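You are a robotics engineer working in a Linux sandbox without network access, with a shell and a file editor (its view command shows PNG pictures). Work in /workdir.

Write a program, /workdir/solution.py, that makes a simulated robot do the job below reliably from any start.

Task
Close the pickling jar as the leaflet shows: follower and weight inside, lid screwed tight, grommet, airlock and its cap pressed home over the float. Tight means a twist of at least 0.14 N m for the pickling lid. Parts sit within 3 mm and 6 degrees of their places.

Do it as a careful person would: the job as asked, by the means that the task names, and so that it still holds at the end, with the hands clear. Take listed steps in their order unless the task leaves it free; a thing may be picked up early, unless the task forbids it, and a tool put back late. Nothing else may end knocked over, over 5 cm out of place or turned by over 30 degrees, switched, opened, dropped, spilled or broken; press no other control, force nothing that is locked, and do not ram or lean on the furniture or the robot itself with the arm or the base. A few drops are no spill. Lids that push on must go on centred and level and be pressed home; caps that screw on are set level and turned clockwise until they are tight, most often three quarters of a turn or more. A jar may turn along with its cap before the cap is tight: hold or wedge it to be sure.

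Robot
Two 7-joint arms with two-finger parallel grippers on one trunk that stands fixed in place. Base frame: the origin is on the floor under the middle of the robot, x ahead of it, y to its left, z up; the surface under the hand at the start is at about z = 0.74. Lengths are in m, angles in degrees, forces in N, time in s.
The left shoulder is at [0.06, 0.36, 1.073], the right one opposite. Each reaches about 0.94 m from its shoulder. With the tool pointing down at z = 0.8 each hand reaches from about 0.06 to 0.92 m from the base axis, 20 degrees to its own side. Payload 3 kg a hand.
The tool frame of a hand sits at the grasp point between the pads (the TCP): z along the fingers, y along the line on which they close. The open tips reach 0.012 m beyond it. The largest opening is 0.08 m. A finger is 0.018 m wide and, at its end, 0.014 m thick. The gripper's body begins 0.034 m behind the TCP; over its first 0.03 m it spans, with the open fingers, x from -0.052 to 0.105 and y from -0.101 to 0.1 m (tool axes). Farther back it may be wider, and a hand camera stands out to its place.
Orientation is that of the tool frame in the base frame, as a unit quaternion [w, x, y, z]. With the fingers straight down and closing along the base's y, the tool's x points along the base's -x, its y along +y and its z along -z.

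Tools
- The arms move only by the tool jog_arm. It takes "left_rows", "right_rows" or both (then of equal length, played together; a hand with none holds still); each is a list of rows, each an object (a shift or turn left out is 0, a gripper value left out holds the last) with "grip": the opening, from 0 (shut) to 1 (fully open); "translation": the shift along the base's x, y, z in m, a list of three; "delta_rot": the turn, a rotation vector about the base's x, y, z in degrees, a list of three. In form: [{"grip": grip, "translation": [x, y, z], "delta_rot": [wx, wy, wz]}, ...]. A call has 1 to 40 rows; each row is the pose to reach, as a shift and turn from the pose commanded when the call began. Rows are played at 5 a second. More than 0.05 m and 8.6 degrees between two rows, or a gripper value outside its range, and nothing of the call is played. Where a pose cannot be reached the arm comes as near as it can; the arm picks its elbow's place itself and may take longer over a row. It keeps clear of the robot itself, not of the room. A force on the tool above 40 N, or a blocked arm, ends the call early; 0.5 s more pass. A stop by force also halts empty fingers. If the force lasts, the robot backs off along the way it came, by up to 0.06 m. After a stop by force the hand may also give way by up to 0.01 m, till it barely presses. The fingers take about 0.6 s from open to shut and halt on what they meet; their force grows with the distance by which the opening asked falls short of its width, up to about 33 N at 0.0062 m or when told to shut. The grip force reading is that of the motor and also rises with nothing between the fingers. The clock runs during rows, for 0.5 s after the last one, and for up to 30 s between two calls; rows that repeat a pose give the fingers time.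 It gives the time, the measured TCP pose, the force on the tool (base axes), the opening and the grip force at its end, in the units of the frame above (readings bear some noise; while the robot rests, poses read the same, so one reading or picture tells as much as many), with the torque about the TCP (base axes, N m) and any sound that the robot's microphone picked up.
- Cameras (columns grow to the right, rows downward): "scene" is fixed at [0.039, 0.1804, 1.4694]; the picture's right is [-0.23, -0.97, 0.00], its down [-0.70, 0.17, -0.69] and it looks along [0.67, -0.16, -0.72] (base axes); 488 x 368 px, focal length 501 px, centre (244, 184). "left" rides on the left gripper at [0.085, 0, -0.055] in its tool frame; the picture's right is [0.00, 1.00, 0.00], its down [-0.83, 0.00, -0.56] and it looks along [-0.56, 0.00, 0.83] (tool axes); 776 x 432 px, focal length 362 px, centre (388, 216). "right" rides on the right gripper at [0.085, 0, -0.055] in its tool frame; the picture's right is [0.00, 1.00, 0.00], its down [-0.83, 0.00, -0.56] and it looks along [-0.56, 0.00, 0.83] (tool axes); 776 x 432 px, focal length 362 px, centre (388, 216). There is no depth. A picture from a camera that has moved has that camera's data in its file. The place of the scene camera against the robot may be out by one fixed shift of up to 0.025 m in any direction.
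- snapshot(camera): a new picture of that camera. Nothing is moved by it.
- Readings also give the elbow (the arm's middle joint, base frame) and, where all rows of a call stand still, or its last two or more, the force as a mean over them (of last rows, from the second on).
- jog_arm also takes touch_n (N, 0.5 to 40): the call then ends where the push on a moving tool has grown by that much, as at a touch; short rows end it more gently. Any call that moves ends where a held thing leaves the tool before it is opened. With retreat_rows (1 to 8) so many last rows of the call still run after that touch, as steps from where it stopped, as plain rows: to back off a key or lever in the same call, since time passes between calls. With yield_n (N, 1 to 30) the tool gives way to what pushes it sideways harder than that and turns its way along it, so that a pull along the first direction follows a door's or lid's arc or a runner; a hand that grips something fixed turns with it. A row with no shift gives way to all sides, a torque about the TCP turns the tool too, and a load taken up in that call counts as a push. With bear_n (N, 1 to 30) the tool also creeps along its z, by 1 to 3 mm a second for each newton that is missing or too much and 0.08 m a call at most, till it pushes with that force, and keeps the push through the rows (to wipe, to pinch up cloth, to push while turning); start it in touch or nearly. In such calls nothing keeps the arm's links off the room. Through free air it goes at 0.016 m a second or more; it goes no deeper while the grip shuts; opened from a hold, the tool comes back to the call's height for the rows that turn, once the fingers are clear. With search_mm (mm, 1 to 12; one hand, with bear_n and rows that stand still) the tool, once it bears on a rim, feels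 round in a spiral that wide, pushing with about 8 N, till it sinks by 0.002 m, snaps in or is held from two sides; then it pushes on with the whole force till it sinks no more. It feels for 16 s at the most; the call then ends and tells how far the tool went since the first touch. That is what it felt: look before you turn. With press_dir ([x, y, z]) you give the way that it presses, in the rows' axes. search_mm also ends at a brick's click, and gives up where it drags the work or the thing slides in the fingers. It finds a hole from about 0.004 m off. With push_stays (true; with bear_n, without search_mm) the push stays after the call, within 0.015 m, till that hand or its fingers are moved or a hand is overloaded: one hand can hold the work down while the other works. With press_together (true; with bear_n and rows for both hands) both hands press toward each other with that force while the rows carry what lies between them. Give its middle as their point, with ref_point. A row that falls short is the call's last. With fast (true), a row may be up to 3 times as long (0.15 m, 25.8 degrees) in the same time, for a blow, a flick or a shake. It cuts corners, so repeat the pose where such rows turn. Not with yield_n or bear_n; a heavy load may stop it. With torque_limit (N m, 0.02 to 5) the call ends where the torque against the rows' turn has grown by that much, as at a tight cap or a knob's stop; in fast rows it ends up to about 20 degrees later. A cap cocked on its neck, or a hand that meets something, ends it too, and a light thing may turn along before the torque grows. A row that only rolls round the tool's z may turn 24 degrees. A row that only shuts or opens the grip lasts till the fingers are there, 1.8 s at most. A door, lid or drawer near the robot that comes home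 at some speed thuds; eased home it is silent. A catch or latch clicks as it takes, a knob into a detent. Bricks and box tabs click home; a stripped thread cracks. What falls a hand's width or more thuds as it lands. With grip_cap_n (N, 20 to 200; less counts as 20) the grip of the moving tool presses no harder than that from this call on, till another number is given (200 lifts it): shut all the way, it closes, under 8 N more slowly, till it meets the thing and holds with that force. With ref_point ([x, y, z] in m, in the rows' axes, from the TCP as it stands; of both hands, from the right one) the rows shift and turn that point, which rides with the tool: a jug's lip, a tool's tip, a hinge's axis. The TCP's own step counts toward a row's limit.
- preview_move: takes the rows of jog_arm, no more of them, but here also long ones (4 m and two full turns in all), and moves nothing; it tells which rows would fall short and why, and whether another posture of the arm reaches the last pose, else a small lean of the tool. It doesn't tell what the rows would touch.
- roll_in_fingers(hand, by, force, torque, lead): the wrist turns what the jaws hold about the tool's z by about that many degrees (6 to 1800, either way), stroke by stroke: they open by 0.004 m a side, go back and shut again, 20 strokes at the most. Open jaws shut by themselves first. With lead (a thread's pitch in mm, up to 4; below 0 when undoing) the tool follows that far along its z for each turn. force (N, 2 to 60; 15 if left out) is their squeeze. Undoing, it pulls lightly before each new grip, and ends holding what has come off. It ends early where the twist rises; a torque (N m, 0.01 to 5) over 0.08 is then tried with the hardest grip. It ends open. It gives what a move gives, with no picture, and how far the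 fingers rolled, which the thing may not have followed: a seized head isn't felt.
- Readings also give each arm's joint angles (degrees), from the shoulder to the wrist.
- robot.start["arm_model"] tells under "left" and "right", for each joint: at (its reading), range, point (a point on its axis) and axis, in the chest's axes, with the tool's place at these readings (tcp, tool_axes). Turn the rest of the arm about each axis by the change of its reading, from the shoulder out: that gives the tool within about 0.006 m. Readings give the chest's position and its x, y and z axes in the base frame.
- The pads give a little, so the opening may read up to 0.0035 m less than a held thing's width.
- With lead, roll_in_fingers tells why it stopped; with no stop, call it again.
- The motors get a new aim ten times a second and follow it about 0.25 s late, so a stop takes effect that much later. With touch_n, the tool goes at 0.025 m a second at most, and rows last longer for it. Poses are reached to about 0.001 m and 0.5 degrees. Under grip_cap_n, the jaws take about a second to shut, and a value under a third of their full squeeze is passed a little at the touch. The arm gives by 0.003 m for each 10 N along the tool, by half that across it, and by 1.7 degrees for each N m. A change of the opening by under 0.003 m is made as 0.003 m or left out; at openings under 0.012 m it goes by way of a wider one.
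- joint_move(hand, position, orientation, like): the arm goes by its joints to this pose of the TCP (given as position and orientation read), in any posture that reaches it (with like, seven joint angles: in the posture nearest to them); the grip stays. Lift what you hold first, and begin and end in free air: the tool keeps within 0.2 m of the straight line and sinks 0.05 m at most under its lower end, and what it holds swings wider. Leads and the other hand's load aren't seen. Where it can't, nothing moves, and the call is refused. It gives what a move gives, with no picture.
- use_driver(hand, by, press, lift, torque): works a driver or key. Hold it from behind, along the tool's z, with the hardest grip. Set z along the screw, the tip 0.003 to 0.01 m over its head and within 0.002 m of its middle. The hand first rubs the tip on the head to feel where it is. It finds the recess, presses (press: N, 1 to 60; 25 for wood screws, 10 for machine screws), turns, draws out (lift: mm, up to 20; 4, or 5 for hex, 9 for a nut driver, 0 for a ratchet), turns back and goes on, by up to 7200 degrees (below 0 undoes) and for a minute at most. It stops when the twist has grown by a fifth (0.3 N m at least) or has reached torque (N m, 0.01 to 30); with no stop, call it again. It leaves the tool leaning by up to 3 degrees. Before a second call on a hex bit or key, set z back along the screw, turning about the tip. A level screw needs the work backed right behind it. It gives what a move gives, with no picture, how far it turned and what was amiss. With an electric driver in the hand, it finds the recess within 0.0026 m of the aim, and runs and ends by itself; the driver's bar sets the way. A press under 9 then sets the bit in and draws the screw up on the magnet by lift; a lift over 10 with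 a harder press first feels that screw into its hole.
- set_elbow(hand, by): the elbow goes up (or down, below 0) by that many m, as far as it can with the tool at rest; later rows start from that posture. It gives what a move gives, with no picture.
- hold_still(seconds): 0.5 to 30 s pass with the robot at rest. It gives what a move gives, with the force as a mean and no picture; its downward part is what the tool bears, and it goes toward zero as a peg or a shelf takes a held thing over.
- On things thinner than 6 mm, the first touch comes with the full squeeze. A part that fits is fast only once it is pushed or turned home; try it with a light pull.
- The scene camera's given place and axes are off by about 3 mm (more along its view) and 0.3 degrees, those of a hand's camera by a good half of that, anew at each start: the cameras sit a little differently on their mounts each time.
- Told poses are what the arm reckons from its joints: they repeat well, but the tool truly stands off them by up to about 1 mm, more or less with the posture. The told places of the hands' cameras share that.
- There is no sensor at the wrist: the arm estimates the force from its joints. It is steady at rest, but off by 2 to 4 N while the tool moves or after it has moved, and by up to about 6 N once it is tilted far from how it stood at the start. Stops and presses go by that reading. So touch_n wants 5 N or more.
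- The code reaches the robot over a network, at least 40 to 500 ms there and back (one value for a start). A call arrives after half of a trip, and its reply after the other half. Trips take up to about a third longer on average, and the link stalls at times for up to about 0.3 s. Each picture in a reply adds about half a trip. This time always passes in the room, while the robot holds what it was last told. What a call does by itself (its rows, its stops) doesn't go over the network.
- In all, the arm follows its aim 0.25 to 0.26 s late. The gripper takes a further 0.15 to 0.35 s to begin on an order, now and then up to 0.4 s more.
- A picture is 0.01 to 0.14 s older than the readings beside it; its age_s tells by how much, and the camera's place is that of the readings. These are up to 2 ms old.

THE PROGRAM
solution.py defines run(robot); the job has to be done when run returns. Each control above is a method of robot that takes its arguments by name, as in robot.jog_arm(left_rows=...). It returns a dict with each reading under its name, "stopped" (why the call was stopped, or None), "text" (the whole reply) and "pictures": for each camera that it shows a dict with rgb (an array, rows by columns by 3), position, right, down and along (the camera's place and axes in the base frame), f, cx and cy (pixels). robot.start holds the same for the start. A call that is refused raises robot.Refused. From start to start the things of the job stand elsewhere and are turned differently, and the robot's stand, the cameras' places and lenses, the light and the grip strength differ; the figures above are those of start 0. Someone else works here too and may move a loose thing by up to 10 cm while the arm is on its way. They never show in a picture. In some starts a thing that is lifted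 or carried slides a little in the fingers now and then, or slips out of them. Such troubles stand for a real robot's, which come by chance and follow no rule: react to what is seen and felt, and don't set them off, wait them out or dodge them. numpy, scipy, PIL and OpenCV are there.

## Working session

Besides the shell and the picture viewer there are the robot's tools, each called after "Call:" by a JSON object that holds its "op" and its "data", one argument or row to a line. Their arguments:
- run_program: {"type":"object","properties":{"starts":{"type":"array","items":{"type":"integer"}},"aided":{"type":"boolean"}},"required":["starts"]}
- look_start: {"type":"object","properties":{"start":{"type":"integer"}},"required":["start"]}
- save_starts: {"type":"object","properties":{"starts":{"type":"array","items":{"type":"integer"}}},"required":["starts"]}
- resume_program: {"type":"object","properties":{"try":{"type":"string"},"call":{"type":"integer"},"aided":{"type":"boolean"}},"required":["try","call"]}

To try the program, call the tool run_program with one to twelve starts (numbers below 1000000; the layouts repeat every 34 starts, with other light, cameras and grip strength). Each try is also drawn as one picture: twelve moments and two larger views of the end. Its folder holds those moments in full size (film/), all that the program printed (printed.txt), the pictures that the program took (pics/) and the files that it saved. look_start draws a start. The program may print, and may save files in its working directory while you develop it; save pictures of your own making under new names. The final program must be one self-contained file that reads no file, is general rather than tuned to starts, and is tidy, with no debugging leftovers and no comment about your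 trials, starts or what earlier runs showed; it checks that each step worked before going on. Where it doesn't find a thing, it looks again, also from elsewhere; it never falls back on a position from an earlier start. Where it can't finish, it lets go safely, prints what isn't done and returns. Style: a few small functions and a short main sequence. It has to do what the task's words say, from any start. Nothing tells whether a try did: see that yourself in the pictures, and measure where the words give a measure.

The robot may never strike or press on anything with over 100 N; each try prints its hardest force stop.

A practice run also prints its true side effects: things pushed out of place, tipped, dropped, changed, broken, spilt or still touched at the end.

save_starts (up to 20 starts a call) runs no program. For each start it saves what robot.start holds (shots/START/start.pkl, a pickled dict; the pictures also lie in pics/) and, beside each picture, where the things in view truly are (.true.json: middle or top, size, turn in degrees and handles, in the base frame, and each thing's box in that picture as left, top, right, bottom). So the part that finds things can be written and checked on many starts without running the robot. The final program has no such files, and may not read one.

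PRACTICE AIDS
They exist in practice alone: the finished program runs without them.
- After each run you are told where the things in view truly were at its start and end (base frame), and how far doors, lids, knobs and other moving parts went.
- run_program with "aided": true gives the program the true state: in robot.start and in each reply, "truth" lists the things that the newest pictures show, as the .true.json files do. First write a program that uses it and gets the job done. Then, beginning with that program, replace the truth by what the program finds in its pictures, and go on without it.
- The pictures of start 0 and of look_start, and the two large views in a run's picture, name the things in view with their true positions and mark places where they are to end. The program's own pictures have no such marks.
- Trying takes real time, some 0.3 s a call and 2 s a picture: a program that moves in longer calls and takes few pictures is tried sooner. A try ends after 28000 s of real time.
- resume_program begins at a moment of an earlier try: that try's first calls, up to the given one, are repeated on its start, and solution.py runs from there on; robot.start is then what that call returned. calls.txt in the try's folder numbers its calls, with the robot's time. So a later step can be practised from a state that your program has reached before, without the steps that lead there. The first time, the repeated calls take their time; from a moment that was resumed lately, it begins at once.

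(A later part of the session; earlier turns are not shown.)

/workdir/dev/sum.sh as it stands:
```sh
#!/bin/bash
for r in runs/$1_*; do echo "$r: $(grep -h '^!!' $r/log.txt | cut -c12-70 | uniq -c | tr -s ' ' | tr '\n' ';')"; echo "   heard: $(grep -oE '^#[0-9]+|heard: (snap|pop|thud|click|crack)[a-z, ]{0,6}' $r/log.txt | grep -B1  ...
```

```bash
cd /workdir && dev/sum.sh 054 && for r in runs/054_*; do echo "$r"; grep -E 'match (weight|float) x2' $r/log.txt | cut -c1-110; done
```

```text
runs/054_start152:  1 take the follower is not where it was; 1 line_up the float slipped out of the fingers; 2 set_down the float slipped out of the fingers; 1 set_down the float does not come down to rest;
   heard: #338 snap #390 snap #411 thud stopp #470 thud, thud #928 snap harde  | twists 0.04 0.04 0.15 0.20 0.46  | searches 4
hardest press of base, trunk or arm so far: 57 N
runs/054_start153:  1 line_up the grommet slipped out of the fingers;
   heard: #325 snap #377 snap #461 snap  | twists -0.07 -0.03 0.03 0.03 0.23 0.50  | searches 2
runs/054_start154:  1 take the follower is not where it was;
   heard: #346 snap #398 snap #482 snap  | twists -0.02 0.04 0.10 0.17 0.38  | searches 1
runs/054_start155: 
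   heard: #267 snap stopp #334 snap #416 snap  | twists 0.06 -0.01 -0.10 0.14 0.14 0.25 0.42 0.22  | searches 2
runs/054_start157: 
   heard: #276 snap #329 snap #409 snap  | twists -0.10 0.15 0.10 0.04 0.28 0.10 -0.11 0.26 0.25 0.29  | searches 0
runs/054_start158: 
   heard: #318 snap #371 snap #452 snap  | twists 0.00 0.09 0.19 0.35  | searches 1
runs/054_start159:  1 line_up the grommet slipped out of the fingers;
   heard: #319 snap #370 snap #452 snap  | twists -0.08 -0.23 -0.11 -0.03 0.05 0.06 0.24 0.16 0.24  | searches 1
runs/054_start162: 
   heard: #289 snap #341 snap #421 snap  | twists -0.01 0.05 0.10 0.20 0.08 0.19 0.17 0.25  | searches 1
runs/054_start166: 
   heard: #279 snap #332 snap #412 snap  | twists 0.05 -0.05 0.01 0.01 0.09 0.24 0.35  | searches 1
runs/054_start167: 
   heard: #378 snap #430 snap #510 snap  | twists -0.05 -0.03 0.05 0.07 0.14 0.21 0.24 -0.01 0.14 0.04 0.27 0.35  | searches 1
runs/054_start169: 
   heard: #349 snap #402 snap #485 snap  | twists 0.02 0.01 0.09 0.13 0.22 0.17 0.18 0.26 0.15 0.23  | searches 2
runs/054_start170: 
   heard: #319 snap #371 snap #450 snap  | twists 0.02 -0.01 -0.07 0.00 0.10 0.29 0.43  | searches 1
```

```bash
cd /workdir && grep -nE '^(>>|!!|PRINT)|fallen|seek' runs/054_start152/log.txt | cut -c1-140 | head -150
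```

```text
1:>> install follower
2:>> recover
27:>> calibrate follower
59:>> calibrate follower
94:>> calibrate follower
96:>> calibrate follower
98:>> put_on follower
99:>> take follower gap 34 right yaw 16 tilt 0
107:!! TROUBLE take the follower is not where it was
108:PRINT Trouble with the follower: the follower is not where it was
109:>> recover
136:>> inspect follower
137:     seek follower x4 [ 0.828 -0.221  0.745] truth None
138:>> look_round follower
156:     seek follower x3 [ 0.828 -0.218  0.745] truth None
157:     fallen [0. 0. 1.]
159:>> calibrate follower
161:>> calibrate follower
163:>> shift follower gap 19 right yaw -17 tilt -12
164:>> take follower gap 19 right yaw -17 tilt -12
178:>> set_down
186:>> feel_in
194:>> calibrate follower
196:>> calibrate follower
198:>> put_on follower
199:>> take follower gap 21 right yaw -7 tilt 0
213:>> line_up follower
224:>> drop_in
231:>> find_on_jar follower
246:>> install weight
247:>> calibrate weight
249:>> calibrate weight
251:>> calibrate weight
253:>> calibrate weight
255:>> put_on weight
256:>> take weight gap 17 left yaw -23 tilt 0
271:>> line_up weight
282:>> drop_in
289:>> find_on_jar weight
303:>> install lid
304:>> calibrate lid
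306:>> calibrate lid
308:>> calibrate lid
310:>> calibrate lid
312:>> put_on lid
313:>> take lid gap 49 left yaw -24 tilt 0
327:>> line_up lid
338:>> feel_in
346:>> find_on_jar lid
361:>> screw lid
390:>> find_on_jar lid
405:>> screw lid
448:>> find_on_jar lid
463:>> install grommet
464:>> calibrate grommet
466:>> calibrate grommet
468:>> calibrate grommet
470:>> calibrate grommet
472:>> put_on grommet
473:>> take grommet gap 7 left yaw -221 tilt 0
487:>> line_up grommet
499:>> feel_in
507:>> find_on_jar grommet
522:>> press grommet
538:>> find_on_jar grommet
553:>> install airlock
554:>> calibrate airlock
556:>> calibrate airlock
558:>> calibrate airlock
560:>> calibrate airlock
562:>> put_on airlock
563:>> take airlock gap 28 left yaw -56 tilt 0
577:>> line_up airlock
588:>> feel_in
597:>> find_on_jar airlock
612:>> press airlock
625:>> find_on_jar airlock
639:>> install float
640:>> calibrate float
642:>> calibrate float
644:>> calibrate float
646:>> calibrate float
648:>> put_on float
649:>> take float gap 27 left yaw -11 tilt 0
663:>> line_up float
665:!! TROUBLE line_up the float slipped out of the fingers
666:PRINT Trouble with the float: the float slipped out of the fingers
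667:>> recover
687:>> inspect float
688:     seek float x4 [0.384 0.046 0.745] truth None
689:>> look_round float
713:     seek float x4 [0.384 0.046 0.755] truth None
714:     fallen [0.26 0.97 0.  ]
716:>> stand_up float
728:>> put_back
729:>> set_down
735:!! TROUBLE set_down the float slipped out of the fingers
736:PRINT Trouble with the float: the float slipped out of the fingers
737:>> recover
757:>> inspect float
758:     seek float x4 [0.504 0.097 0.75 ] truth None
759:>> look_round float
783:     seek float x4 [0.501 0.097 0.75 ] truth None
784:     fallen [1. 0. 0.]
786:>> stand_up float
797:>> put_back
798:>> set_down
806:>> feel_in
833:>> inspect float
834:     seek float x4 [0.645 0.07  0.76 ] truth None
835:>> look_round float
858:     seek float x4 [0.645 0.07  0.765] truth None
859:     fallen [ 0.  0. -1.]
861:>> stand_up float
872:>> put_back
873:>> set_down
879:!! TROUBLE set_down the float slipped out of the fingers
880:PRINT Trouble with the float: the float slipped out of the fingers
881:>> recover
902:>> inspect float
903:     seek float x4 [0.684 0.046 0.755] truth None
904:>> look_round float
927:     seek float x4 [0.687 0.046 0.755] truth None
928:     fallen [0.87 0.5  0.  ]
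930:>> stand_up float
941:>> put_back
942:>> set_down
950:>> feel_in
980:>> inspect float
981:     seek float x4 [0.765 0.1   0.765] truth None
982:>> look_round float
1009:     seek float x4 [0.765 0.1   0.765] truth None
1010:     fallen [ 0.  0. -1.]
1012:>> stand_up float
1023:>> put_back
1024:>> set_down
1033:>> feel_in
1063:>> inspect float
1064:     seek float x4 [0.78  0.079 0.755] truth None
1065:>> look_round float
1092:     seek float x4 [0.78  0.079 0.755] truth None
1093:     fallen [0.87 0.5  0.  ]
1095:>> stand_up float
1106:>> put_back
1107:>> set_down
1116:>> feel_in
1120:!! TROUBLE set_down the float does not come down to rest
1121:PRINT Trouble with the float: the float does not come down to rest
1122:>> recover
1143:>> put_back
```

```bash
cd /workdir && grep -n 'hardest' runs/054_start152/log.txt | head -3 | cut -c1-400; sed -n '660,666p;714,736p;784,812p;859,880p' runs/054_start152/log.txt | cut -c1-260
```

```text
953:#657 1637.3 l [0.749, 0.097, 0.7752] yaw -146.7 tilt 56.7,0.4 F [-1.5, -0.9, 0.6] Tz 0.15 w 0.019 g 16.7 E [0.3, 0.16, 1.18] J [46, 58, -24, 88, -70, 34, -50] {'touch_n': 7} the left wrist leant on something, up to 45 N hardest press of base, trunk or arm so far: 44 N
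954:#658 1638.5 l [0.7505, 0.0967, 0.7746] yaw -146.6 tilt 56.7,0.6 F [-1.7, -0.3, 0.6] Tz 0.04 w 0.019 g 17.4 E [0.3, 0.16, 1.18] J [46, 58, -24, 88, -70, 34, -50] {'touch_n': 7} the left wrist leant on something, up to 46 N hardest press of base, trunk or arm so far: 45 N stopped in row 2 (left hand): the arm was blocked (hand on something outside); the commanded pose is now the measured one
955:#659 1640.6 l [0.7578, 0.0946, 0.7721] yaw -146.5 tilt 56.9,2.1 F [-1.6, -0.4, -0.4] Tz 0.03 w 0.019 g 17.2 E [0.3, 0.16, 1.17] J [45, 59, -24, 86, -71, 34, -48] {'bear_n': 8, 'search_mm': 3, 'press_dir': [np.float64(-0.0), np.float64(-0.0), np.float64(-1.0)]} the left wrist leant on something, up to 57 N hardest press of base, trunk or arm so far: 57 N stopped in row 3 (left hand): the arm wa
#408 906.9 l [0.3793, 0.0192, 0.7713] yaw -10.7 tilt -0.4,0.2 F [0.7, -1.0, 0.4] Tz 0.07 w 0.0356 g 0.1 E [0.21, 0.23, 1.33] J [39, 24, 6, 142, -11, 15, 44] {'touch_n': 7}
#409 909.1 l [0.3798, 0.0195, 0.7715] yaw -10.7 tilt -0.3,0.3 F [0.2, -0.2, 0.7] Tz 0.11 w 0.0193 g 16.8 E [0.21, 0.23, 1.33] J [39, 24, 6, 142, -11, 15, 44] {'grip_cap_n': 20}
#410 910.4 l [0.3791, 0.0197, 0.7866] yaw -10.7 tilt -0.3,0.3 F [-0.3, -0.1, -1.7] Tz 0.06 w 0.0193 g 16.6 E [0.2, 0.23, 1.34] J [38, 21, 7, 142, -10, 17, 44] 
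>> line_up float
#411 913.1 l [0.3791, 0.0196, 1.0305] yaw -10.7 tilt -0.1,-0.3 F [-0.1, -0.8, -0.6] Tz 0.0 w 0.0115 g 0.0 E [0.06, 0.34, 1.4] J [34, -12, 13, 138, 3, 53, 34]  heard: thud stopped in row 9 (left hand): the held thing left the tool; the commanded pose is now the
!! TROUBLE line_up the float slipped out of the fingers
PRINT Trouble with the float: the float slipped out of the fingers
     fallen [0.26 0.97 0.  ]
     match float x4 s0 [0.3807 0.0308 0.7508] d [  4.2  -0.8 -15.6] lean 0.0 clar 1.35 col 0.91
>> stand_up float
#455 1046.2 r [0.3836, 0.0456, 1.0294] yaw -119.7 tilt 0.2,-0.1 F [0.6, -0.7, 1.3] Tz -0.1 w 0.0364 g 0.0 E [0.1, -0.31, 1.39] J [56, -2, -5, 128, 0, 54, -189] 
#456 1047.7 r [0.3467, -0.0013, 1.0945] yaw -119.6 tilt 0.4,-0.2 F [1.4, 0.4, 0.3] Tz -0.04 w 0.0364 g 0.0 E [0.06, -0.38, 1.4] J [60, -17, -8, 133, -2, 63, -187] 
#457 1052.7 r [0.2498, -0.4202, 1.3027] yaw -0.1 tilt 0.1,-0.2 F [1.1, -0.4, 1.1] Tz 0.09 w 0.0364 g 0.1 E [-0.16, -0.29, 1.31] J [-17, -58, 0, 130, 0, 109, -17] SWING
#458 1055.8 l [0.3614, -0.0329, 1.1125] yaw -106.2 tilt -24.9,0.2 F [-0.5, 0.6, -1.8] Tz -0.03 w 0.0798 g 0.0 E [0.06, 0.38, 1.4] J [54, -17, -6, 135, 25, 51, -73] SWING
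#459 1057.6 l [0.3862, 0.0526, 1.0302] yaw -106.6 tilt -25.2,-0.5 F [-0.2, -0.6, -1.0] Tz 0.08 w 0.0357 g 0.1 E [0.06, 0.39, 1.4] J [50, -18, -13, 147, 28, 45, -88] 
#460 1067.3 l [0.3875, 0.0526, 0.8069] yaw -106.6 tilt -24.9,0.3 F [-0.4, 0.2, -1.6] Tz 0.04 w 0.0357 g 0.0 E [0.17, 0.23, 1.35] J [55, 17, -12, 144, 75, 26, -133] {'touch_n': 15}
#461 1069.8 l [0.3858, 0.052, 0.769] yaw -106.2 tilt -25.3,-0.0 F [-1.9, -1.3, -1.4] Tz 0.12 w 0.0357 g 0.1 E [0.19, 0.21, 1.33] J [53, 24, -10, 141, 83, 26, -141] {'touch_n': 7}
#462 1071.0 l [0.3868, 0.053, 0.763] yaw -106.7 tilt -24.6,-0.2 F [-1.2, -0.1, -1.0] Tz 0.13 w 0.0357 g 0.1 E [0.19, 0.2, 1.33] J [53, 25, -10, 140, 83, 26, -141] {'touch_n': 7}
#463 1072.0 l [0.3867, 0.0524, 0.76] yaw -106.7 tilt -25.3,-0.0 F [-1.2, 0.5, -0.5] Tz 0.07 w 0.0357 g 0.0 E [0.2, 0.2, 1.32] J [53, 25, -9, 140, 85, 26, -143] {'touch_n': 7}
#464 1073.1 l [0.3865, 0.0524, 0.7567] yaw -106.2 tilt -24.9,0.2 F [-2.0, -1.3, -1.1] Tz 0.07 w 0.0357 g 0.1 E [0.2, 0.2, 1.32] J [53, 26, -9, 139, 86, 25, -143] {'touch_n': 7}
#465 1075.3 l [0.3864, 0.0525, 0.7567] yaw -106.2 tilt -24.9,0.2 F [-2.0, -1.2, -1.2] Tz 0.07 w 0.0192 g 17.5 E [0.2, 0.2, 1.32] J [53, 26, -9, 139, 86, 25, -143] {'grip_cap_n': 20}
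>> put_back
>> set_down
#466 1078.8 l [0.386, 0.0527, 1.0307] yaw -106.2 tilt -24.7,-0.0 F [1.3, 0.1, -3.6] Tz 0.02 w 0.0192 g 17.1 E [0.06, 0.39, 1.4] J [52, -18, -15, 147, 27, 44, -87] 
#467 1080.3 l [0.3432, 0.0934, 1.0955] yaw -106.0 tilt -24.7,-0.1 F [-0.6, 0.0, -2.6] Tz 0.08 w 0.0192 g 17.2 E [-0.0, 0.46, 1.38] J [47, -35, -12, 152, 20, 55, -79] 
#468 1083.4 l [0.722, 0.2622, 1.1892] yaw -146.4 tilt 57.6,0.0 F [-2.2, -0.3, 0.2] Tz -0.04 w 0.0192 g 17.4 E [0.15, 0.33, 1.38] J [44, 4, -30, 111, -66, 41, -89] SWING
#469 1085.8 l [0.7461, 0.0976, 1.03] yaw -146.7 tilt 58.0,0.1 F [-0.2, 1.0, 1.3] Tz -0.07 w 0.0192 g 16.6 E [0.23, 0.22, 1.31] J [47, 29, -23, 98, -65, 44, -72] 
#470 1087.2 l [0.746, 0.0977, 1.0152] yaw -146.9 tilt 57.9,0.1 F [-0.5, -0.9, 2.5] Tz 0.09 w 0.0153 g 0.1 E [0.24, 0.22, 1.31] J [47, 30, -23, 98, -65, 43, -70] {'touch_n': 15} heard: thud, thud stopped in row 1 (left hand): the held thing left the tool; the c
!! TROUBLE set_down the float slipped out of the fingers
PRINT Trouble with the float: the float slipped out of the fingers
     fallen [1. 0. 0.]
     match float x4 s0 [0.4874 0.0974 0.7507] d [ -0.7   0.4 -13.6] lean 0.0 clar 1.29 col 0.90
>> stand_up float
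#514 1217.4 r [0.5034, 0.0971, 1.0291] yaw -125.2 tilt 0.2,0.2 F [-1.0, -0.8, 0.3] Tz 0.06 w 0.0364 g 0.1 E [0.18, -0.24, 1.35] J [43, 17, 3, 102, -1, 61, -188] 
#515 1218.8 r [0.4619, 0.0535, 1.0934] yaw -125.2 tilt 0.3,-0.4 F [-0.4, -0.1, -1.1] Tz 0.12 w 0.0364 g 0.1 E [0.13, -0.29, 1.38] J [42, 4, 4, 110, 0, 65, -189] 
#516 1221.1 r [0.3575, 0.0316, 1.1129] yaw -179.4 tilt -24.8,0.1 F [0.0, -0.8, -1.6] Tz -0.14 w 0.0364 g 0.0 E [0.11, -0.3, 1.39] J [42, -1, 4, 112, 17, 87, -138] SWING
#517 1223.3 r [0.5096, 0.0978, 1.0304] yaw -179.2 tilt -25.3,-0.2 F [-0.1, -0.9, -0.4] Tz 0.0 w 0.0364 g 0.1 E [0.24, -0.21, 1.3] J [38, 31, 4, 78, 14, 90, -142] 
#518 1233.1 r [0.5101, 0.0968, 0.8063] yaw -179.7 tilt -25.0,0.2 F [0.5, -1.0, -1.3] Tz -0.16 w 0.0364 g 0.1 E [0.28, -0.18, 1.23] J [39, 47, 2, 86, 16, 67, -148] {'touch_n': 15}
#519 1235.5 r [0.5099, 0.0981, 0.769] yaw -179.3 tilt -25.1,0.2 F [-0.9, -1.4, -0.9] Tz -0.1 w 0.0364 g 0.0 E [0.29, -0.17, 1.21] J [39, 51, 3, 84, 15, 64, -148] {'touch_n': 7}
#520 1236.8 r [0.51, 0.0975, 0.7628] yaw -179.3 tilt -25.0,-0.5 F [0.2, -0.9, -0.6] Tz -0.02 w 0.0364 g 0.1 E [0.29, -0.17, 1.2] J [39, 52, 3, 85, 15, 63, -149] {'touch_n': 7}
#521 1237.8 r [0.51, 0.0976, 0.7597] yaw -179.7 tilt -25.0,0.2 F [0.0, -1.5, -0.9] Tz -0.09 w 0.0364 g 0.1 E [0.29, -0.17, 1.2] J [39, 52, 3, 84, 15, 64, -148] {'touch_n': 7}
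#522 1238.9 r [0.5097, 0.0976, 0.7573] yaw -179.3 tilt -25.0,0.2 F [-0.5, -1.3, -1.2] Tz -0.03 w 0.0364 g 0.0 E [0.29, -0.17, 1.2] J [39, 53, 3, 84, 15, 64, -148] {'touch_n': 7}
#523 1241.3 r [0.5097, 0.0975, 0.7572] yaw -179.3 tilt -25.0,0.2 F [-0.4, -1.3, -1.1] Tz -0.03 w 0.019 g 18.6 E [0.29, -0.17, 1.2] J [39, 53, 3, 84, 15, 64, -148] {'grip_cap_n': 20}
>> put_back
>> set_down
#524 1244.8 r [0.5098, 0.0969, 1.0305] yaw -179.4 tilt -25.1,-0.3 F [-0.3, -0.2, -1.2] Tz -0.15 w 0.019 g 17.7 E [0.24, -0.21, 1.3] J [38, 31, 3, 79, 15, 89, -142] 
#525 1246.2 r [0.4674, 0.0541, 1.0934] yaw -179.4 tilt -24.8,0.2 F [0.1, -0.5, -2.3] Tz -0.12 w 0.019 g 17.9 E [0.19, -0.25, 1.35] J [37, 17, 3, 91, 14, 92, -142] 
#526 1249.4 r [0.6065, -0.1753, 1.1896] yaw 126.4 tilt 57.9,-0.0 F [-0.6, 0.8, 0.6] Tz -0.1 w 0.019 g 18.7 E [0.12, -0.32, 1.39] J [33, -1, 1, 113, -60, 77, -72] SWING
#527 1252.4 r [0.6427, 0.0733, 1.0296] yaw 126.4 tilt 57.9,-0.0 F [0.5, 1.9, -0.2] Tz -0.25 w 0.0189 g 17.9 E [0.25, -0.15, 1.24] J [46, 44, 7, 68, -59, 91, -63] 
#528 1262.2 r [0.6425, 0.0733, 0.8049] yaw 126.4 tilt 57.9,-0.0 F [1.1, 1.3, -0.2] Tz -0.17 w 0.0189 g 17.9 E [0.28, -0.12, 1.13] J [47, 65, 4, 63, -61, 81, -50] {'touch_n': 15}
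#530 snap 
     match float x1 s6 [0.6451 0.0699 0.7812] d [ 0.  -0.1 -0.6] lean 0.1 clar 1.27 col 0.86
>> feel_in
#531 1266.6 r [0.6425, 0.0731, 0.78] yaw 126.3 tilt 57.3,0.0 F [0.7, 2.3, 0.9] Tz -0.2 w 0.0189 g 18.1 E [0.28, -0.12, 1.12] J [47, 68, 4, 61, -60, 80, -50] {'touch_n': 7}
#532 1267.9 r [0.6425, 0.0733, 0.7738] yaw 126.3 tilt 57.8,0.0 F [-0.7, -0.1, -0.7] Tz 0.01 w 0.0189 g 17.8 E [0.28, -0.12, 1.11] J [47, 69, 4, 60, -61, 81, -50] {'touch_n': 7}
#533 1268.9 r [0.6425, 0.0733, 0.7699] yaw 126.3 tilt 57.8,0.0 F [-0.6, 0.4, 0.4] Tz -0.05 w 0.0189 g 17.7 E [0.28, -0.12, 1.11] J [47, 70, 4, 59, -61, 80, -50] {'touch_n': 7}
#534 1270.0 r [0.6426, 0.073, 0.7678] yaw 126.4 tilt 57.9,-0.0 F [0.6, 1.0, 1.1] Tz -0.16 w 0.0189 g 17.6 E [0.28, -0.12, 1.1] J [47, 70, 4, 59, -61, 81, -50] {'touch_n': 7}
#535 1271.5 r [0.6427, 0.0728, 0.768] yaw 126.3 tilt 57.3,0.0 F [0.5, 1.1, 0.2] Tz -0.15 w 0.0189 g 17.3 E [0.28, -0.12, 1.1] J [47, 70, 4, 59, -60, 80, -50] {'touch_n': 6} stopped in row 3 (right hand): the force on the tool changed by as much as was asked; t
#536 1273.0 r [0.6427, 0.0728, 0.7679] yaw 126.3 tilt 57.3,0.0 F [0.5, 1.0, 0.3] Tz -0.15 w 0.0329 g 0.1 E [0.28, -0.12, 1.1] J [47, 70, 4, 59, -60, 80, -50] {'grip_cap_n': 200}
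     fallen [ 0.  0. -1.]
     match float x4 s0 [0.6458 0.0694 0.7703] d [-0.8 -0.6 -5.3] lean 0.0 clar 1.52 col 0.84
>> stand_up float
#580 1403.6 l [0.645, 0.07, 1.0294] yaw 72.8 tilt 0.2,-0.1 F [-0.7, -1.6, -1.7] Tz 0.08 w 0.0358 g 0.0 E [0.23, 0.28, 1.34] J [23, 20, 4, 98, -1, 62, 100] 
#581 1405.0 l [0.5913, 0.0966, 1.0929] yaw 72.8 tilt 0.1,-0.2 F [0.1, -0.9, -1.8] Tz 0.08 w 0.0358 g 0.0 E [0.17, 0.31, 1.38] J [23, 7, 4, 107, 0, 66, 99] 
#582 1412.6 l [0.4742, 0.154, 1.1126] yaw 153.8 tilt -25.1,0.0 F [0.7, -2.0, -1.9] Tz 0.22 w 0.0358 g 0.0 E [0.13, 0.32, 1.39] J [16, 0, 11, 110, 0, 95, -180] SWING
#583 1415.2 l [0.6527, 0.0664, 1.03] yaw 153.3 tilt -24.9,-0.2 F [-0.8, -2.6, -0.6] Tz 0.15 w 0.0358 g 0.1 E [0.31, 0.25, 1.25] J [20, 43, 11, 58, -7, 104, -177] 
#584 1425.0 l [0.6522, 0.0664, 0.8066] yaw 153.6 tilt -25.1,0.2 F [-0.8, -1.1, 0.0] Tz 0.11 w 0.0358 g 0.1 E [0.34, 0.24, 1.18] J [20, 56, 10, 69, -8, 80, -176] {'touch_n': 15}
#585 1427.4 l [0.6525, 0.066, 0.7691] yaw 153.6 tilt -25.1,0.1 F [-1.8, -1.0, 0.3] Tz 0.17 w 0.0358 g 0.1 E [0.35, 0.24, 1.16] J [20, 60, 10, 68, -8, 78, -176] {'touch_n': 7}
#586 1428.6 l [0.6533, 0.0661, 0.7638] yaw 153.6 tilt -24.9,-0.3 F [-1.0, -0.4, 1.3] Tz 0.27 w 0.0358 g 0.1 E [0.35, 0.24, 1.16] J [20, 61, 9, 68, -9, 78, -176] {'touch_n': 7}
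#587 1429.7 l [0.6527, 0.0656, 0.7597] yaw 153.6 tilt -25.1,0.2 F [-1.3, -0.6, 1.2] Tz 0.2 w 0.0358 g 0.1 E [0.35, 0.24, 1.15] J [20, 61, 10, 67, -8, 78, -176] {'touch_n': 7}
#588 1430.8 l [0.6518, 0.0668, 0.7568] yaw 153.6 tilt -25.1,0.1 F [0.4, -0.3, 0.2] Tz 0.23 w 0.0358 g 0.1 E [0.35, 0.24, 1.15] J [20, 61, 10, 67, -8, 77, -176] {'touch_n': 7}
#589 1433.0 l [0.6517, 0.0661, 0.7569] yaw 153.7 tilt -24.7,-0.0 F [-1.4, -0.7, -1.0] Tz 0.17 w 0.019 g 17.8 E [0.35, 0.24, 1.16] J [20, 61, 10, 68, -9, 76, -176] {'grip_cap_n': 20}
>> put_back
>> set_down
#590 1436.6 l [0.6515, 0.0662, 1.0293] yaw 153.7 tilt -24.8,-0.0 F [-1.3, -1.7, 0.3] Tz 0.14 w 0.019 g 17.2 E [0.31, 0.25, 1.25] J [20, 43, 11, 59, -6, 104, -177] 
#591 1438.0 l [0.5977, 0.0932, 1.0938] yaw 153.6 tilt -24.6,-0.1 F [0.3, -2.1, 0.0] Tz 0.05 w 0.019 g 18.2 E [0.26, 0.28, 1.32] J [17, 27, 13, 76, -4, 102, -177] 
#592 1441.5 l [0.7118, 0.2455, 1.1772] yaw -147.6 tilt 53.4,-0.1 F [1.0, -1.5, 0.9] Tz 0.27 w 0.019 g 17.0 E [0.15, 0.32, 1.38] J [57, 4, -42, 112, -59, 41, -93] SWING
#593 1444.0 l [0.7618, 0.092, 1.029] yaw -147.8 tilt 53.8,0.2 F [-2.1, 0.6, 1.0] Tz 0.04 w 0.019 g 17.8 E [0.23, 0.19, 1.3] J [57, 34, -36, 95, -48, 37, -83] 
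#594 1450.3 l [0.762, 0.0922, 0.8893] yaw -147.8 tilt 53.2,-0.1 F [-0.9, -1.0, 2.1] Tz 0.13 w 0.0153 g 0.0 E [0.26, 0.16, 1.23] J [55, 48, -36, 94, -50, 29, -72] {'touch_n': 15} stopped in row 8 (left hand): the held thing left the tool; the commanded pose is 
!! TROUBLE set_down the float slipped out of the fingers
PRINT Trouble with the float: the float slipped out of the fingers
```

```bash
cd /workdir && sed -n '928,956p;1010,1038p;1093,1122p' runs/054_start152/log.txt | cut -c1-260; grep -nE '^(>>|!!|PRINT)|fallen|seek' runs/054_start152/log.txt | cut -c1-140 | sed -n '150,200p'
```

```text
     fallen [0.87 0.5  0.  ]
     match float x4 s0 [0.6732 0.0392 0.7501] d [  4.9   1.  -15.3] lean 0.0 clar 1.04 col 0.89
>> stand_up float
#638 1579.8 l [0.6838, 0.0461, 1.0299] yaw 72.4 tilt -0.0,0.0 F [-0.9, -0.7, -1.2] Tz 0.04 w 0.0358 g 0.1 E [0.26, 0.26, 1.31] J [29, 29, -3, 84, 2, 67, 98] 
#639 1582.0 l [0.6307, 0.0727, 1.0939] yaw 72.4 tilt -0.0,-0.2 F [-1.9, 0.4, -0.3] Tz 0.01 w 0.0358 g 0.0 E [0.2, 0.28, 1.36] J [30, 15, -3, 95, 1, 70, 99] 
#640 1588.4 l [0.4769, 0.076, 1.1126] yaw -152.0 tilt -25.2,0.2 F [0.0, -2.4, -3.7] Tz 0.08 w 0.0358 g 0.0 E [0.13, 0.32, 1.39] J [25, -1, 1, 112, 20, 84, -131] SWING
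#641 1590.8 l [0.6931, 0.0505, 1.0303] yaw -152.2 tilt -24.8,-0.1 F [-0.5, 0.0, -1.9] Tz 0.19 w 0.0358 g 0.0 E [0.33, 0.26, 1.24] J [20, 45, 1, 56, 18, 95, -132] 
#642 1600.6 l [0.6923, 0.0503, 0.8063] yaw -152.2 tilt -24.8,-0.1 F [-1.7, -1.0, 0.1] Tz 0.31 w 0.0358 g 0.1 E [0.35, 0.25, 1.17] J [21, 58, 1, 66, 18, 73, -139] {'touch_n': 15}
#643 1603.8 l [0.6921, 0.0509, 0.7694] yaw -152.1 tilt -25.2,0.0 F [1.5, 0.1, 0.8] Tz 0.06 w 0.0358 g 0.1 E [0.36, 0.25, 1.15] J [20, 62, 2, 64, 18, 72, -139] {'touch_n': 7}
#644 1605.0 l [0.6925, 0.0506, 0.7633] yaw -152.1 tilt -24.8,-0.1 F [-0.6, 1.0, -0.5] Tz 0.21 w 0.0358 g 0.0 E [0.36, 0.25, 1.14] J [20, 63, 2, 64, 18, 71, -139] {'touch_n': 7}
#645 1606.1 l [0.6928, 0.0496, 0.76] yaw -152.4 tilt -25.1,0.0 F [-1.3, -0.8, -0.9] Tz 0.14 w 0.0358 g 0.0 E [0.36, 0.25, 1.14] J [20, 64, 2, 63, 18, 71, -140] {'touch_n': 7}
#646 1607.1 l [0.6929, 0.0513, 0.7558] yaw -152.4 tilt -25.1,-0.1 F [-1.1, -0.8, -1.3] Tz 0.16 w 0.0358 g 0.1 E [0.36, 0.25, 1.14] J [20, 64, 2, 63, 18, 71, -140] {'touch_n': 7}
#647 1609.6 l [0.693, 0.0512, 0.7562] yaw -152.4 tilt -25.1,-0.1 F [-1.1, -0.7, -1.2] Tz 0.15 w 0.019 g 17.7 E [0.36, 0.25, 1.14] J [20, 64, 2, 63, 18, 71, -140] {'grip_cap_n': 20}
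>> put_back
>> set_down
#648 1613.1 l [0.693, 0.0514, 1.0299] yaw -152.2 tilt -25.0,0.1 F [-1.4, -0.1, -2.4] Tz 0.17 w 0.019 g 17.8 E [0.32, 0.26, 1.24] J [19, 45, 3, 56, 17, 95, -132] 
#649 1614.5 l [0.6391, 0.0772, 1.0935] yaw -152.2 tilt -25.0,0.1 F [-0.4, -2.7, -1.7] Tz -0.01 w 0.019 g 17.7 E [0.27, 0.28, 1.31] J [20, 28, 0, 75, 18, 94, -134] 
#650 1617.8 l [0.7208, 0.2616, 1.1897] yaw -146.7 tilt 57.7,0.0 F [-0.3, -2.3, -1.1] Tz 0.08 w 0.019 g 17.1 E [0.15, 0.33, 1.38] J [44, 3, -30, 111, -66, 41, -89] SWING
#651 1620.2 l [0.7478, 0.0987, 1.0299] yaw -146.6 tilt 57.8,0.1 F [-1.8, -1.0, 1.4] Tz 0.08 w 0.019 g 17.0 E [0.23, 0.22, 1.31] J [47, 29, -23, 98, -64, 44, -72] 
#652 1630.1 l [0.7471, 0.0986, 0.8055] yaw -146.6 tilt 57.7,0.1 F [-0.9, -0.7, 0.0] Tz 0.16 w 0.019 g 16.9 E [0.29, 0.16, 1.2] J [47, 54, -24, 91, -71, 35, -51] {'touch_n': 15}
#654 snap 
     match float x1 s6 [0.7518 0.1014 0.7813] d [-2.2 -0.   0.8] lean 4.4 clar 1.34 col 0.84
>> feel_in
#655 1634.6 l [0.7462, 0.0971, 0.7801] yaw -146.7 tilt 57.1,-0.3 F [-0.2, -1.6, 1.9] Tz 0.32 w 0.019 g 17.0 E [0.29, 0.16, 1.18] J [47, 57, -24, 89, -70, 35, -50] {'touch_n': 7}
#656 1635.9 l [0.7481, 0.0963, 0.7794] yaw -146.5 tilt 57.3,1.0 F [-3.2, -1.0, 0.6] Tz 0.12 w 0.019 g 17.2 E [0.3, 0.16, 1.18] J [47, 57, -24, 89, -71, 34, -49] {'touch_n': 7} the left wrist leant on something, up to 24 N
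#657 1637.3 l [0.749, 0.097, 0.7752] yaw -146.7 tilt 56.7,0.4 F [-1.5, -0.9, 0.6] Tz 0.15 w 0.019 g 16.7 E [0.3, 0.16, 1.18] J [46, 58, -24, 88, -70, 34, -50] {'touch_n': 7} the left wrist leant on something, up to 45 N hardest press of base, trunk or arm so f
#658 1638.5 l [0.7505, 0.0967, 0.7746] yaw -146.6 tilt 56.7,0.6 F [-1.7, -0.3, 0.6] Tz 0.04 w 0.019 g 17.4 E [0.3, 0.16, 1.18] J [46, 58, -24, 88, -70, 34, -50] {'touch_n': 7} the left wrist leant on something, up to 46 N hardest press of base, trunk or arm so
#659 1640.6 l [0.7578, 0.0946, 0.7721] yaw -146.5 tilt 56.9,2.1 F [-1.6, -0.4, -0.4] Tz 0.03 w 0.019 g 17.2 E [0.3, 0.16, 1.17] J [45, 59, -24, 86, -71, 34, -48] {'bear_n': 8, 'search_mm': 3, 'press_dir': [np.float64(-0.0), np.float64(-0.0), np.float64(-1.0)]}
#660 1642.1 l [0.7577, 0.0945, 0.7722] yaw -146.5 tilt 56.7,2.2 F [-1.7, -0.3, -0.2] Tz 0.03 w 0.033 g 0.1 E [0.3, 0.16, 1.17] J [45, 59, -24, 86, -71, 34, -48] {'grip_cap_n': 200} the left wrist leant on something, up to 6 N hardest press of base, trunk or ar
     fallen [ 0.  0. -1.]
     match float x4 s0 [0.7654 0.0994 0.7701] d [-0.4 -0.6 -5.1] lean 0.0 clar 1.51 col 0.84
>> stand_up float
#703 1770.7 l [0.7645, 0.1, 1.0298] yaw 78.7 tilt 0.2,-0.0 F [0.2, -1.5, -1.8] Tz 0.03 w 0.0358 g 0.0 E [0.32, 0.27, 1.26] J [18, 41, 3, 64, -2, 75, 100]  hardest press of base, trunk or arm so far: 57 N
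#704 1772.3 l [0.7083, 0.1209, 1.0936] yaw 78.7 tilt 0.1,-0.1 F [-0.8, -2.9, 0.8] Tz 0.14 w 0.0358 g 0.1 E [0.26, 0.29, 1.32] J [18, 26, 3, 80, -1, 74, 100]  hardest press of base, trunk or arm so far: 57 N
#705 1778.2 l [0.5347, 0.097, 1.1125] yaw -119.3 tilt -25.2,0.1 F [0.2, -1.0, -1.9] Tz 0.12 w 0.0358 g 0.1 E [0.13, 0.33, 1.39] J [22, -1, -1, 114, 26, 72, -108] SWING hardest press of base, trunk or arm so far: 57 N
#706 1780.9 l [0.7693, 0.1055, 1.0311] yaw -119.5 tilt -24.7,0.0 F [-1.4, -0.5, -2.3] Tz 0.07 w 0.0358 g 0.0 E [0.35, 0.29, 1.22] J [14, 49, -1, 51, 25, 88, -109]  hardest press of base, trunk or arm so far: 57 N
#707 1790.7 l [0.7685, 0.1061, 0.8059] yaw -118.9 tilt -24.8,-0.0 F [0.0, -1.4, -1.6] Tz 0.07 w 0.0358 g 0.1 E [0.37, 0.28, 1.15] J [15, 62, -1, 60, 27, 67, -117] {'touch_n': 15} hardest press of base, trunk or arm so far: 57 N
#708 1793.1 l [0.7694, 0.1058, 0.7687] yaw -119.4 tilt -25.2,-0.3 F [-1.3, -0.6, -1.1] Tz 0.05 w 0.0358 g 0.1 E [0.37, 0.28, 1.12] J [14, 68, 0, 56, 27, 66, -118] {'touch_n': 7} hardest press of base, trunk or arm so far: 57 N
#709 1794.4 l [0.769, 0.1061, 0.7637] yaw -119.5 tilt -25.1,0.4 F [-0.4, -0.9, 0.4] Tz 0.01 w 0.0358 g 0.0 E [0.37, 0.28, 1.12] J [14, 68, 0, 57, 27, 65, -119] {'touch_n': 7} hardest press of base, trunk or arm so far: 57 N
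#710 1795.4 l [0.7691, 0.1059, 0.7592] yaw -119.0 tilt -24.7,-0.1 F [0.6, -0.9, 0.3] Tz 0.03 w 0.0358 g 0.0 E [0.37, 0.28, 1.11] J [15, 68, 0, 56, 27, 65, -118] {'touch_n': 7} hardest press of base, trunk or arm so far: 57 N
#711 1796.5 l [0.7687, 0.1057, 0.7571] yaw -119.4 tilt -25.2,-0.3 F [-1.2, -0.6, -0.9] Tz 0.12 w 0.0358 g 0.1 E [0.37, 0.28, 1.11] J [14, 69, 0, 55, 27, 66, -118] {'touch_n': 7} hardest press of base, trunk or arm so far: 57 N
#712 1799.3 l [0.7686, 0.1057, 0.7571] yaw -119.4 tilt -25.2,-0.3 F [-0.2, -1.4, -1.3] Tz 0.06 w 0.019 g 17.7 E [0.37, 0.28, 1.11] J [14, 69, 0, 55, 27, 66, -118] {'grip_cap_n': 20} hardest press of base, trunk or arm so far: 57 N
>> put_back
>> set_down
#713 1802.8 l [0.7686, 0.1062, 1.0297] yaw -119.5 tilt -25.0,0.2 F [-0.3, -1.0, -1.3] Tz 0.15 w 0.019 g 18.3 E [0.34, 0.29, 1.22] J [14, 49, 0, 52, 24, 87, -109]  hardest press of base, trunk or arm so far: 57 N
#714 1805.0 l [0.7125, 0.1258, 1.0934] yaw -119.3 tilt -25.1,-0.1 F [-0.2, 1.1, -2.1] Tz 0.17 w 0.019 g 17.9 E [0.29, 0.3, 1.3] J [16, 31, -4, 72, 26, 86, -111]  hardest press of base, trunk or arm so far: 57 N
#715 1808.1 l [0.7124, 0.2381, 1.1785] yaw -148.2 tilt 54.1,-0.1 F [-1.2, 0.5, 0.9] Tz 0.1 w 0.019 g 17.8 E [0.15, 0.32, 1.38] J [56, 4, -41, 112, -60, 41, -93] SWING hardest press of base, trunk or arm so far: 57 N
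#716 1810.5 l [0.7769, 0.078, 1.0304] yaw -148.4 tilt 54.1,0.3 F [-0.8, -0.5, 1.4] Tz 0.01 w 0.019 g 17.8 E [0.24, 0.19, 1.29] J [54, 37, -33, 90, -47, 38, -85]  hardest press of base, trunk or arm so far: 57 N
#717 1820.7 l [0.7762, 0.0767, 0.7997] yaw -148.4 tilt 53.8,-0.2 F [-1.1, -0.9, 0.3] Tz 0.08 w 0.019 g 17.4 E [0.29, 0.14, 1.16] J [52, 62, -34, 83, -49, 28, -67] {'touch_n': 15} hardest press of base, trunk or arm so far: 57 N
#718 1822.0 l [0.7761, 0.0767, 0.7998] yaw -148.4 tilt 53.8,-0.2 F [-1.0, -0.9, 0.3] Tz 0.09 w 0.019 g 17.3 E [0.29, 0.14, 1.16] J [52, 62, -34, 83, -49, 28, -67] {'seconds': 0.5} hardest press of base, trunk or arm so far: 57 N
#719 snap 
     match float x1 s6 [0.7645 0.0694 0.7958] d [0.6 0.1 0.2] lean 1.7 clar 1.38 col 0.97
>> feel_in
#720 1826.1 l [0.7774, 0.0776, 0.7737] yaw -148.3 tilt 52.9,-0.1 F [-0.3, -1.5, -1.2] Tz 0.25 w 0.019 g 17.6 E [0.3, 0.15, 1.14] J [50, 65, -33, 81, -49, 27, -66] {'touch_n': 7} hardest press of base, trunk or arm so far: 57 N
#721 1827.3 l [0.7755, 0.0776, 0.7679] yaw -148.3 tilt 52.8,-0.1 F [-0.7, -1.0, -0.3] Tz 0.21 w 0.019 g 18.1 E [0.3, 0.14, 1.14] J [51, 65, -33, 81, -49, 27, -66] {'touch_n': 7} hardest press of base, trunk or arm so far: 57 N
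#722 1828.4 l [0.777, 0.0775, 0.7653] yaw -148.3 tilt 52.4,-0.0 F [-0.9, -0.9, -1.3] Tz 0.15 w 0.019 g 17.7 E [0.3, 0.15, 1.14] J [50, 66, -32, 80, -48, 27, -66] {'touch_n': 7} hardest press of base, trunk or arm so far: 57 N
#723 1829.4 l [0.777, 0.0772, 0.7618] yaw -148.4 tilt 52.4,0.0 F [-0.3, -1.4, -0.1] Tz 0.17 w 0.019 g 17.8 E [0.3, 0.15, 1.14] J [50, 66, -32, 80, -48, 27, -66] {'touch_n': 7} hardest press of base, trunk or arm so far: 57 N
#724 1831.0 l [0.7772, 0.0772, 0.7598] yaw -148.3 tilt 52.8,0.3 F [-0.6, -1.2, 1.0] Tz 0.13 w 0.019 g 18.2 E [0.3, 0.14, 1.13] J [50, 66, -33, 80, -49, 27, -65] {'touch_n': 6} hardest press of base, trunk or arm so far: 57 N stopped in row 3 (left hand): the f
     fallen [0.87 0.5  0.  ]
     match float x4 s0 [0.7663 0.0702 0.7505] d [  4.5  -0.8 -16.3] lean 0.0 clar 1.27 col 0.90
>> stand_up float
#768 1955.1 l [0.7799, 0.079, 1.0288] yaw 77.9 tilt -0.0,-0.2 F [0.7, -1.5, -2.4] Tz 0.17 w 0.0357 g 0.2 E [0.33, 0.25, 1.22] J [23, 49, -2, 51, 2, 80, 98]  hardest press of base, trunk or arm so far: 57 N
#769 1956.7 l [0.7243, 0.1009, 1.094] yaw 77.9 tilt -0.0,-0.3 F [0.2, -1.3, -0.9] Tz 0.05 w 0.0357 g 0.0 E [0.27, 0.27, 1.3] J [23, 30, -3, 72, 1, 77, 98]  hardest press of base, trunk or arm so far: 57 N
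#770 1963.0 l [0.5737, 0.1621, 1.0938] yaw -147.2 tilt -0.1,-0.1 F [1.0, -1.4, -1.0] Tz -0.03 w 0.0357 g 0.1 E [0.13, 0.33, 1.39] J [16, 0, 5, 116, 0, 65, -126] SWING hardest press of base, trunk or arm so far: 57 N
#771 1965.5 l [0.7841, 0.0811, 1.0295] yaw -147.1 tilt 0.2,0.1 F [-1.0, 1.0, -1.5] Tz 0.13 w 0.0357 g 0.2 E [0.34, 0.26, 1.21] J [20, 50, 1, 48, -1, 81, -126]  hardest press of base, trunk or arm so far: 57 N
#772 1975.3 l [0.7841, 0.0806, 0.8042] yaw -147.1 tilt -0.3,0.3 F [-0.2, -1.5, -0.9] Tz 0.18 w 0.0357 g 0.0 E [0.36, 0.25, 1.14] J [19, 63, 3, 59, -2, 58, -125] {'touch_n': 15} hardest press of base, trunk or arm so far: 57 N
#773 1977.8 l [0.7845, 0.0802, 0.7665] yaw -146.9 tilt -0.0,-0.4 F [-0.5, -0.8, 0.1] Tz 0.11 w 0.0357 g 0.0 E [0.36, 0.25, 1.12] J [20, 68, 2, 56, -3, 57, -124] {'touch_n': 7} hardest press of base, trunk or arm so far: 57 N
#774 1979.0 l [0.7846, 0.0814, 0.7599] yaw -146.8 tilt -0.1,0.2 F [-0.4, -1.8, -1.4] Tz 0.06 w 0.0357 g 0.1 E [0.36, 0.24, 1.12] J [21, 68, 0, 56, 0, 56, -126] {'touch_n': 7} hardest press of base, trunk or arm so far: 57 N
#775 1980.0 l [0.7842, 0.0801, 0.7573] yaw -147.4 tilt -0.0,0.1 F [-0.6, 0.0, -0.1] Tz -0.01 w 0.0357 g 0.1 E [0.36, 0.24, 1.11] J [21, 68, 0, 56, 0, 56, -126] {'touch_n': 7} hardest press of base, trunk or arm so far: 57 N
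#776 1981.1 l [0.7842, 0.0811, 0.7545] yaw -147.4 tilt -0.1,0.2 F [-0.6, -0.5, -0.9] Tz 0.0 w 0.0357 g 0.1 E [0.36, 0.24, 1.11] J [21, 69, 0, 56, 0, 55, -126] {'touch_n': 7} hardest press of base, trunk or arm so far: 57 N
#777 1983.5 l [0.7842, 0.0809, 0.7546] yaw -147.2 tilt 0.4,-0.2 F [-0.5, -1.6, -0.7] Tz -0.04 w 0.019 g 18.5 E [0.36, 0.24, 1.11] J [21, 69, 0, 56, 0, 56, -126] {'grip_cap_n': 20} hardest press of base, trunk or arm so far: 57 N
>> put_back
>> set_down
#778 1986.8 l [0.7844, 0.0806, 1.0297] yaw -147.2 tilt 0.3,-0.3 F [0.0, 0.7, 0.1] Tz 0.04 w 0.019 g 18.3 E [0.34, 0.25, 1.21] J [20, 51, 2, 48, -2, 82, -125]  hardest press of base, trunk or arm so far: 57 N
#779 1989.0 l [0.7293, 0.1018, 1.0935] yaw -147.1 tilt 0.4,0.2 F [-0.8, -1.7, -1.8] Tz 0.12 w 0.019 g 17.4 E [0.28, 0.28, 1.3] J [19, 31, 3, 71, -2, 78, -125]  hardest press of base, trunk or arm so far: 57 N
#780 1991.7 l [0.7222, 0.2621, 1.1899] yaw -146.7 tilt 58.3,-0.0 F [0.8, -1.4, 0.9] Tz 0.13 w 0.019 g 18.3 E [0.15, 0.32, 1.38] J [51, 4, -37, 111, -66, 41, -89] SWING hardest press of base, trunk or arm so far: 57 N
#781 1994.2 l [0.7563, 0.1048, 1.0307] yaw -146.6 tilt 58.4,0.0 F [-0.7, -0.1, 0.5] Tz 0.1 w 0.019 g 18.5 E [0.23, 0.2, 1.3] J [54, 32, -32, 97, -59, 40, -74]  hardest press of base, trunk or arm so far: 57 N
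#782 2004.0 l [0.7561, 0.1034, 0.8052] yaw -146.5 tilt 57.8,0.0 F [-1.0, -0.4, 0.9] Tz 0.07 w 0.019 g 18.2 E [0.28, 0.15, 1.19] J [52, 57, -32, 90, -63, 31, -54] {'touch_n': 15} hardest press of base, trunk or arm so far: 57 N
#783 2005.4 l [0.756, 0.1033, 0.8052] yaw -146.7 tilt 57.8,0.0 F [-0.9, -0.3, 0.9] Tz 0.07 w 0.019 g 18.1 E [0.28, 0.15, 1.19] J [52, 57, -32, 90, -63, 31, -54] {'seconds': 0.5} hardest press of base, trunk or arm so far: 57 N
#784 snap 
     match float x1 s6 [0.753  0.101  0.7815] d [-5.1  0.3 -1.1] lean 5.9 clar 1.47 col 0.68
>> feel_in
#785 2008.2 l [0.755, 0.1028, 0.7894] yaw -146.2 tilt 60.4,0.4 F [-1.6, -0.9, -0.1] Tz 0.01 w 0.019 g 18.1 E [0.28, 0.14, 1.17] J [54, 60, -34, 89, -65, 32, -50] {'touch_n': 7} the left wrist leant on something, up to 26 N hardest press of base, trunk or arm s
#786 2009.6 l [0.7579, 0.1016, 0.7898] yaw -146.4 tilt 60.5,0.8 F [-1.6, -0.4, 0.3] Tz -0.05 w 0.019 g 18.2 E [0.28, 0.14, 1.17] J [53, 60, -34, 88, -65, 31, -50] {'touch_n': 7} the left wrist leant on something, up to 46 N hardest press of base, trunk or arm 
#787 2011.6 l [0.7634, 0.0991, 0.7885] yaw -146.4 tilt 60.5,2.3 F [0.5, 1.2, 0.7] Tz -0.07 w 0.019 g 18.5 E [0.28, 0.14, 1.16] J [53, 61, -34, 87, -65, 31, -48] {'bear_n': 8, 'search_mm': 3, 'press_dir': [np.float64(-0.0), np.float64(-0.0), np.float64(-1.0)]} 
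!! TROUBLE set_down the float does not come down to rest
PRINT Trouble with the float: the float does not come down to rest
>> recover
1143:>> put_back
1144:>> set_down
1151:>> feel_in
1181:>> inspect float
1182:     seek float x4 [0.663 0.103 0.76 ] truth None
1183:>> look_round float
1210:     seek float x4 [0.663 0.103 0.76 ] truth None
1211:     fallen [0. 0. 1.]
1213:>> calibrate float
1215:>> calibrate float
1217:>> calibrate float
1219:>> calibrate float
1221:>> put_on float
1222:>> take float gap 54 left yaw -23 tilt 0
1237:>> line_up float
1249:>> drop_in
1256:>> find_on_jar float
1273:>> install cap
1274:>> calibrate cap
1276:>> calibrate cap
1278:>> calibrate cap
1280:>> calibrate cap
1282:>> put_on cap
1283:>> take cap gap 46 left yaw -54 tilt 0
1298:>> line_up cap
1310:>> feel_in
1319:>> find_on_jar cap
1336:>> press cap
1348:>> find_on_jar cap
1365:>> withdraw
1370:PRINT The jar is closed.
```

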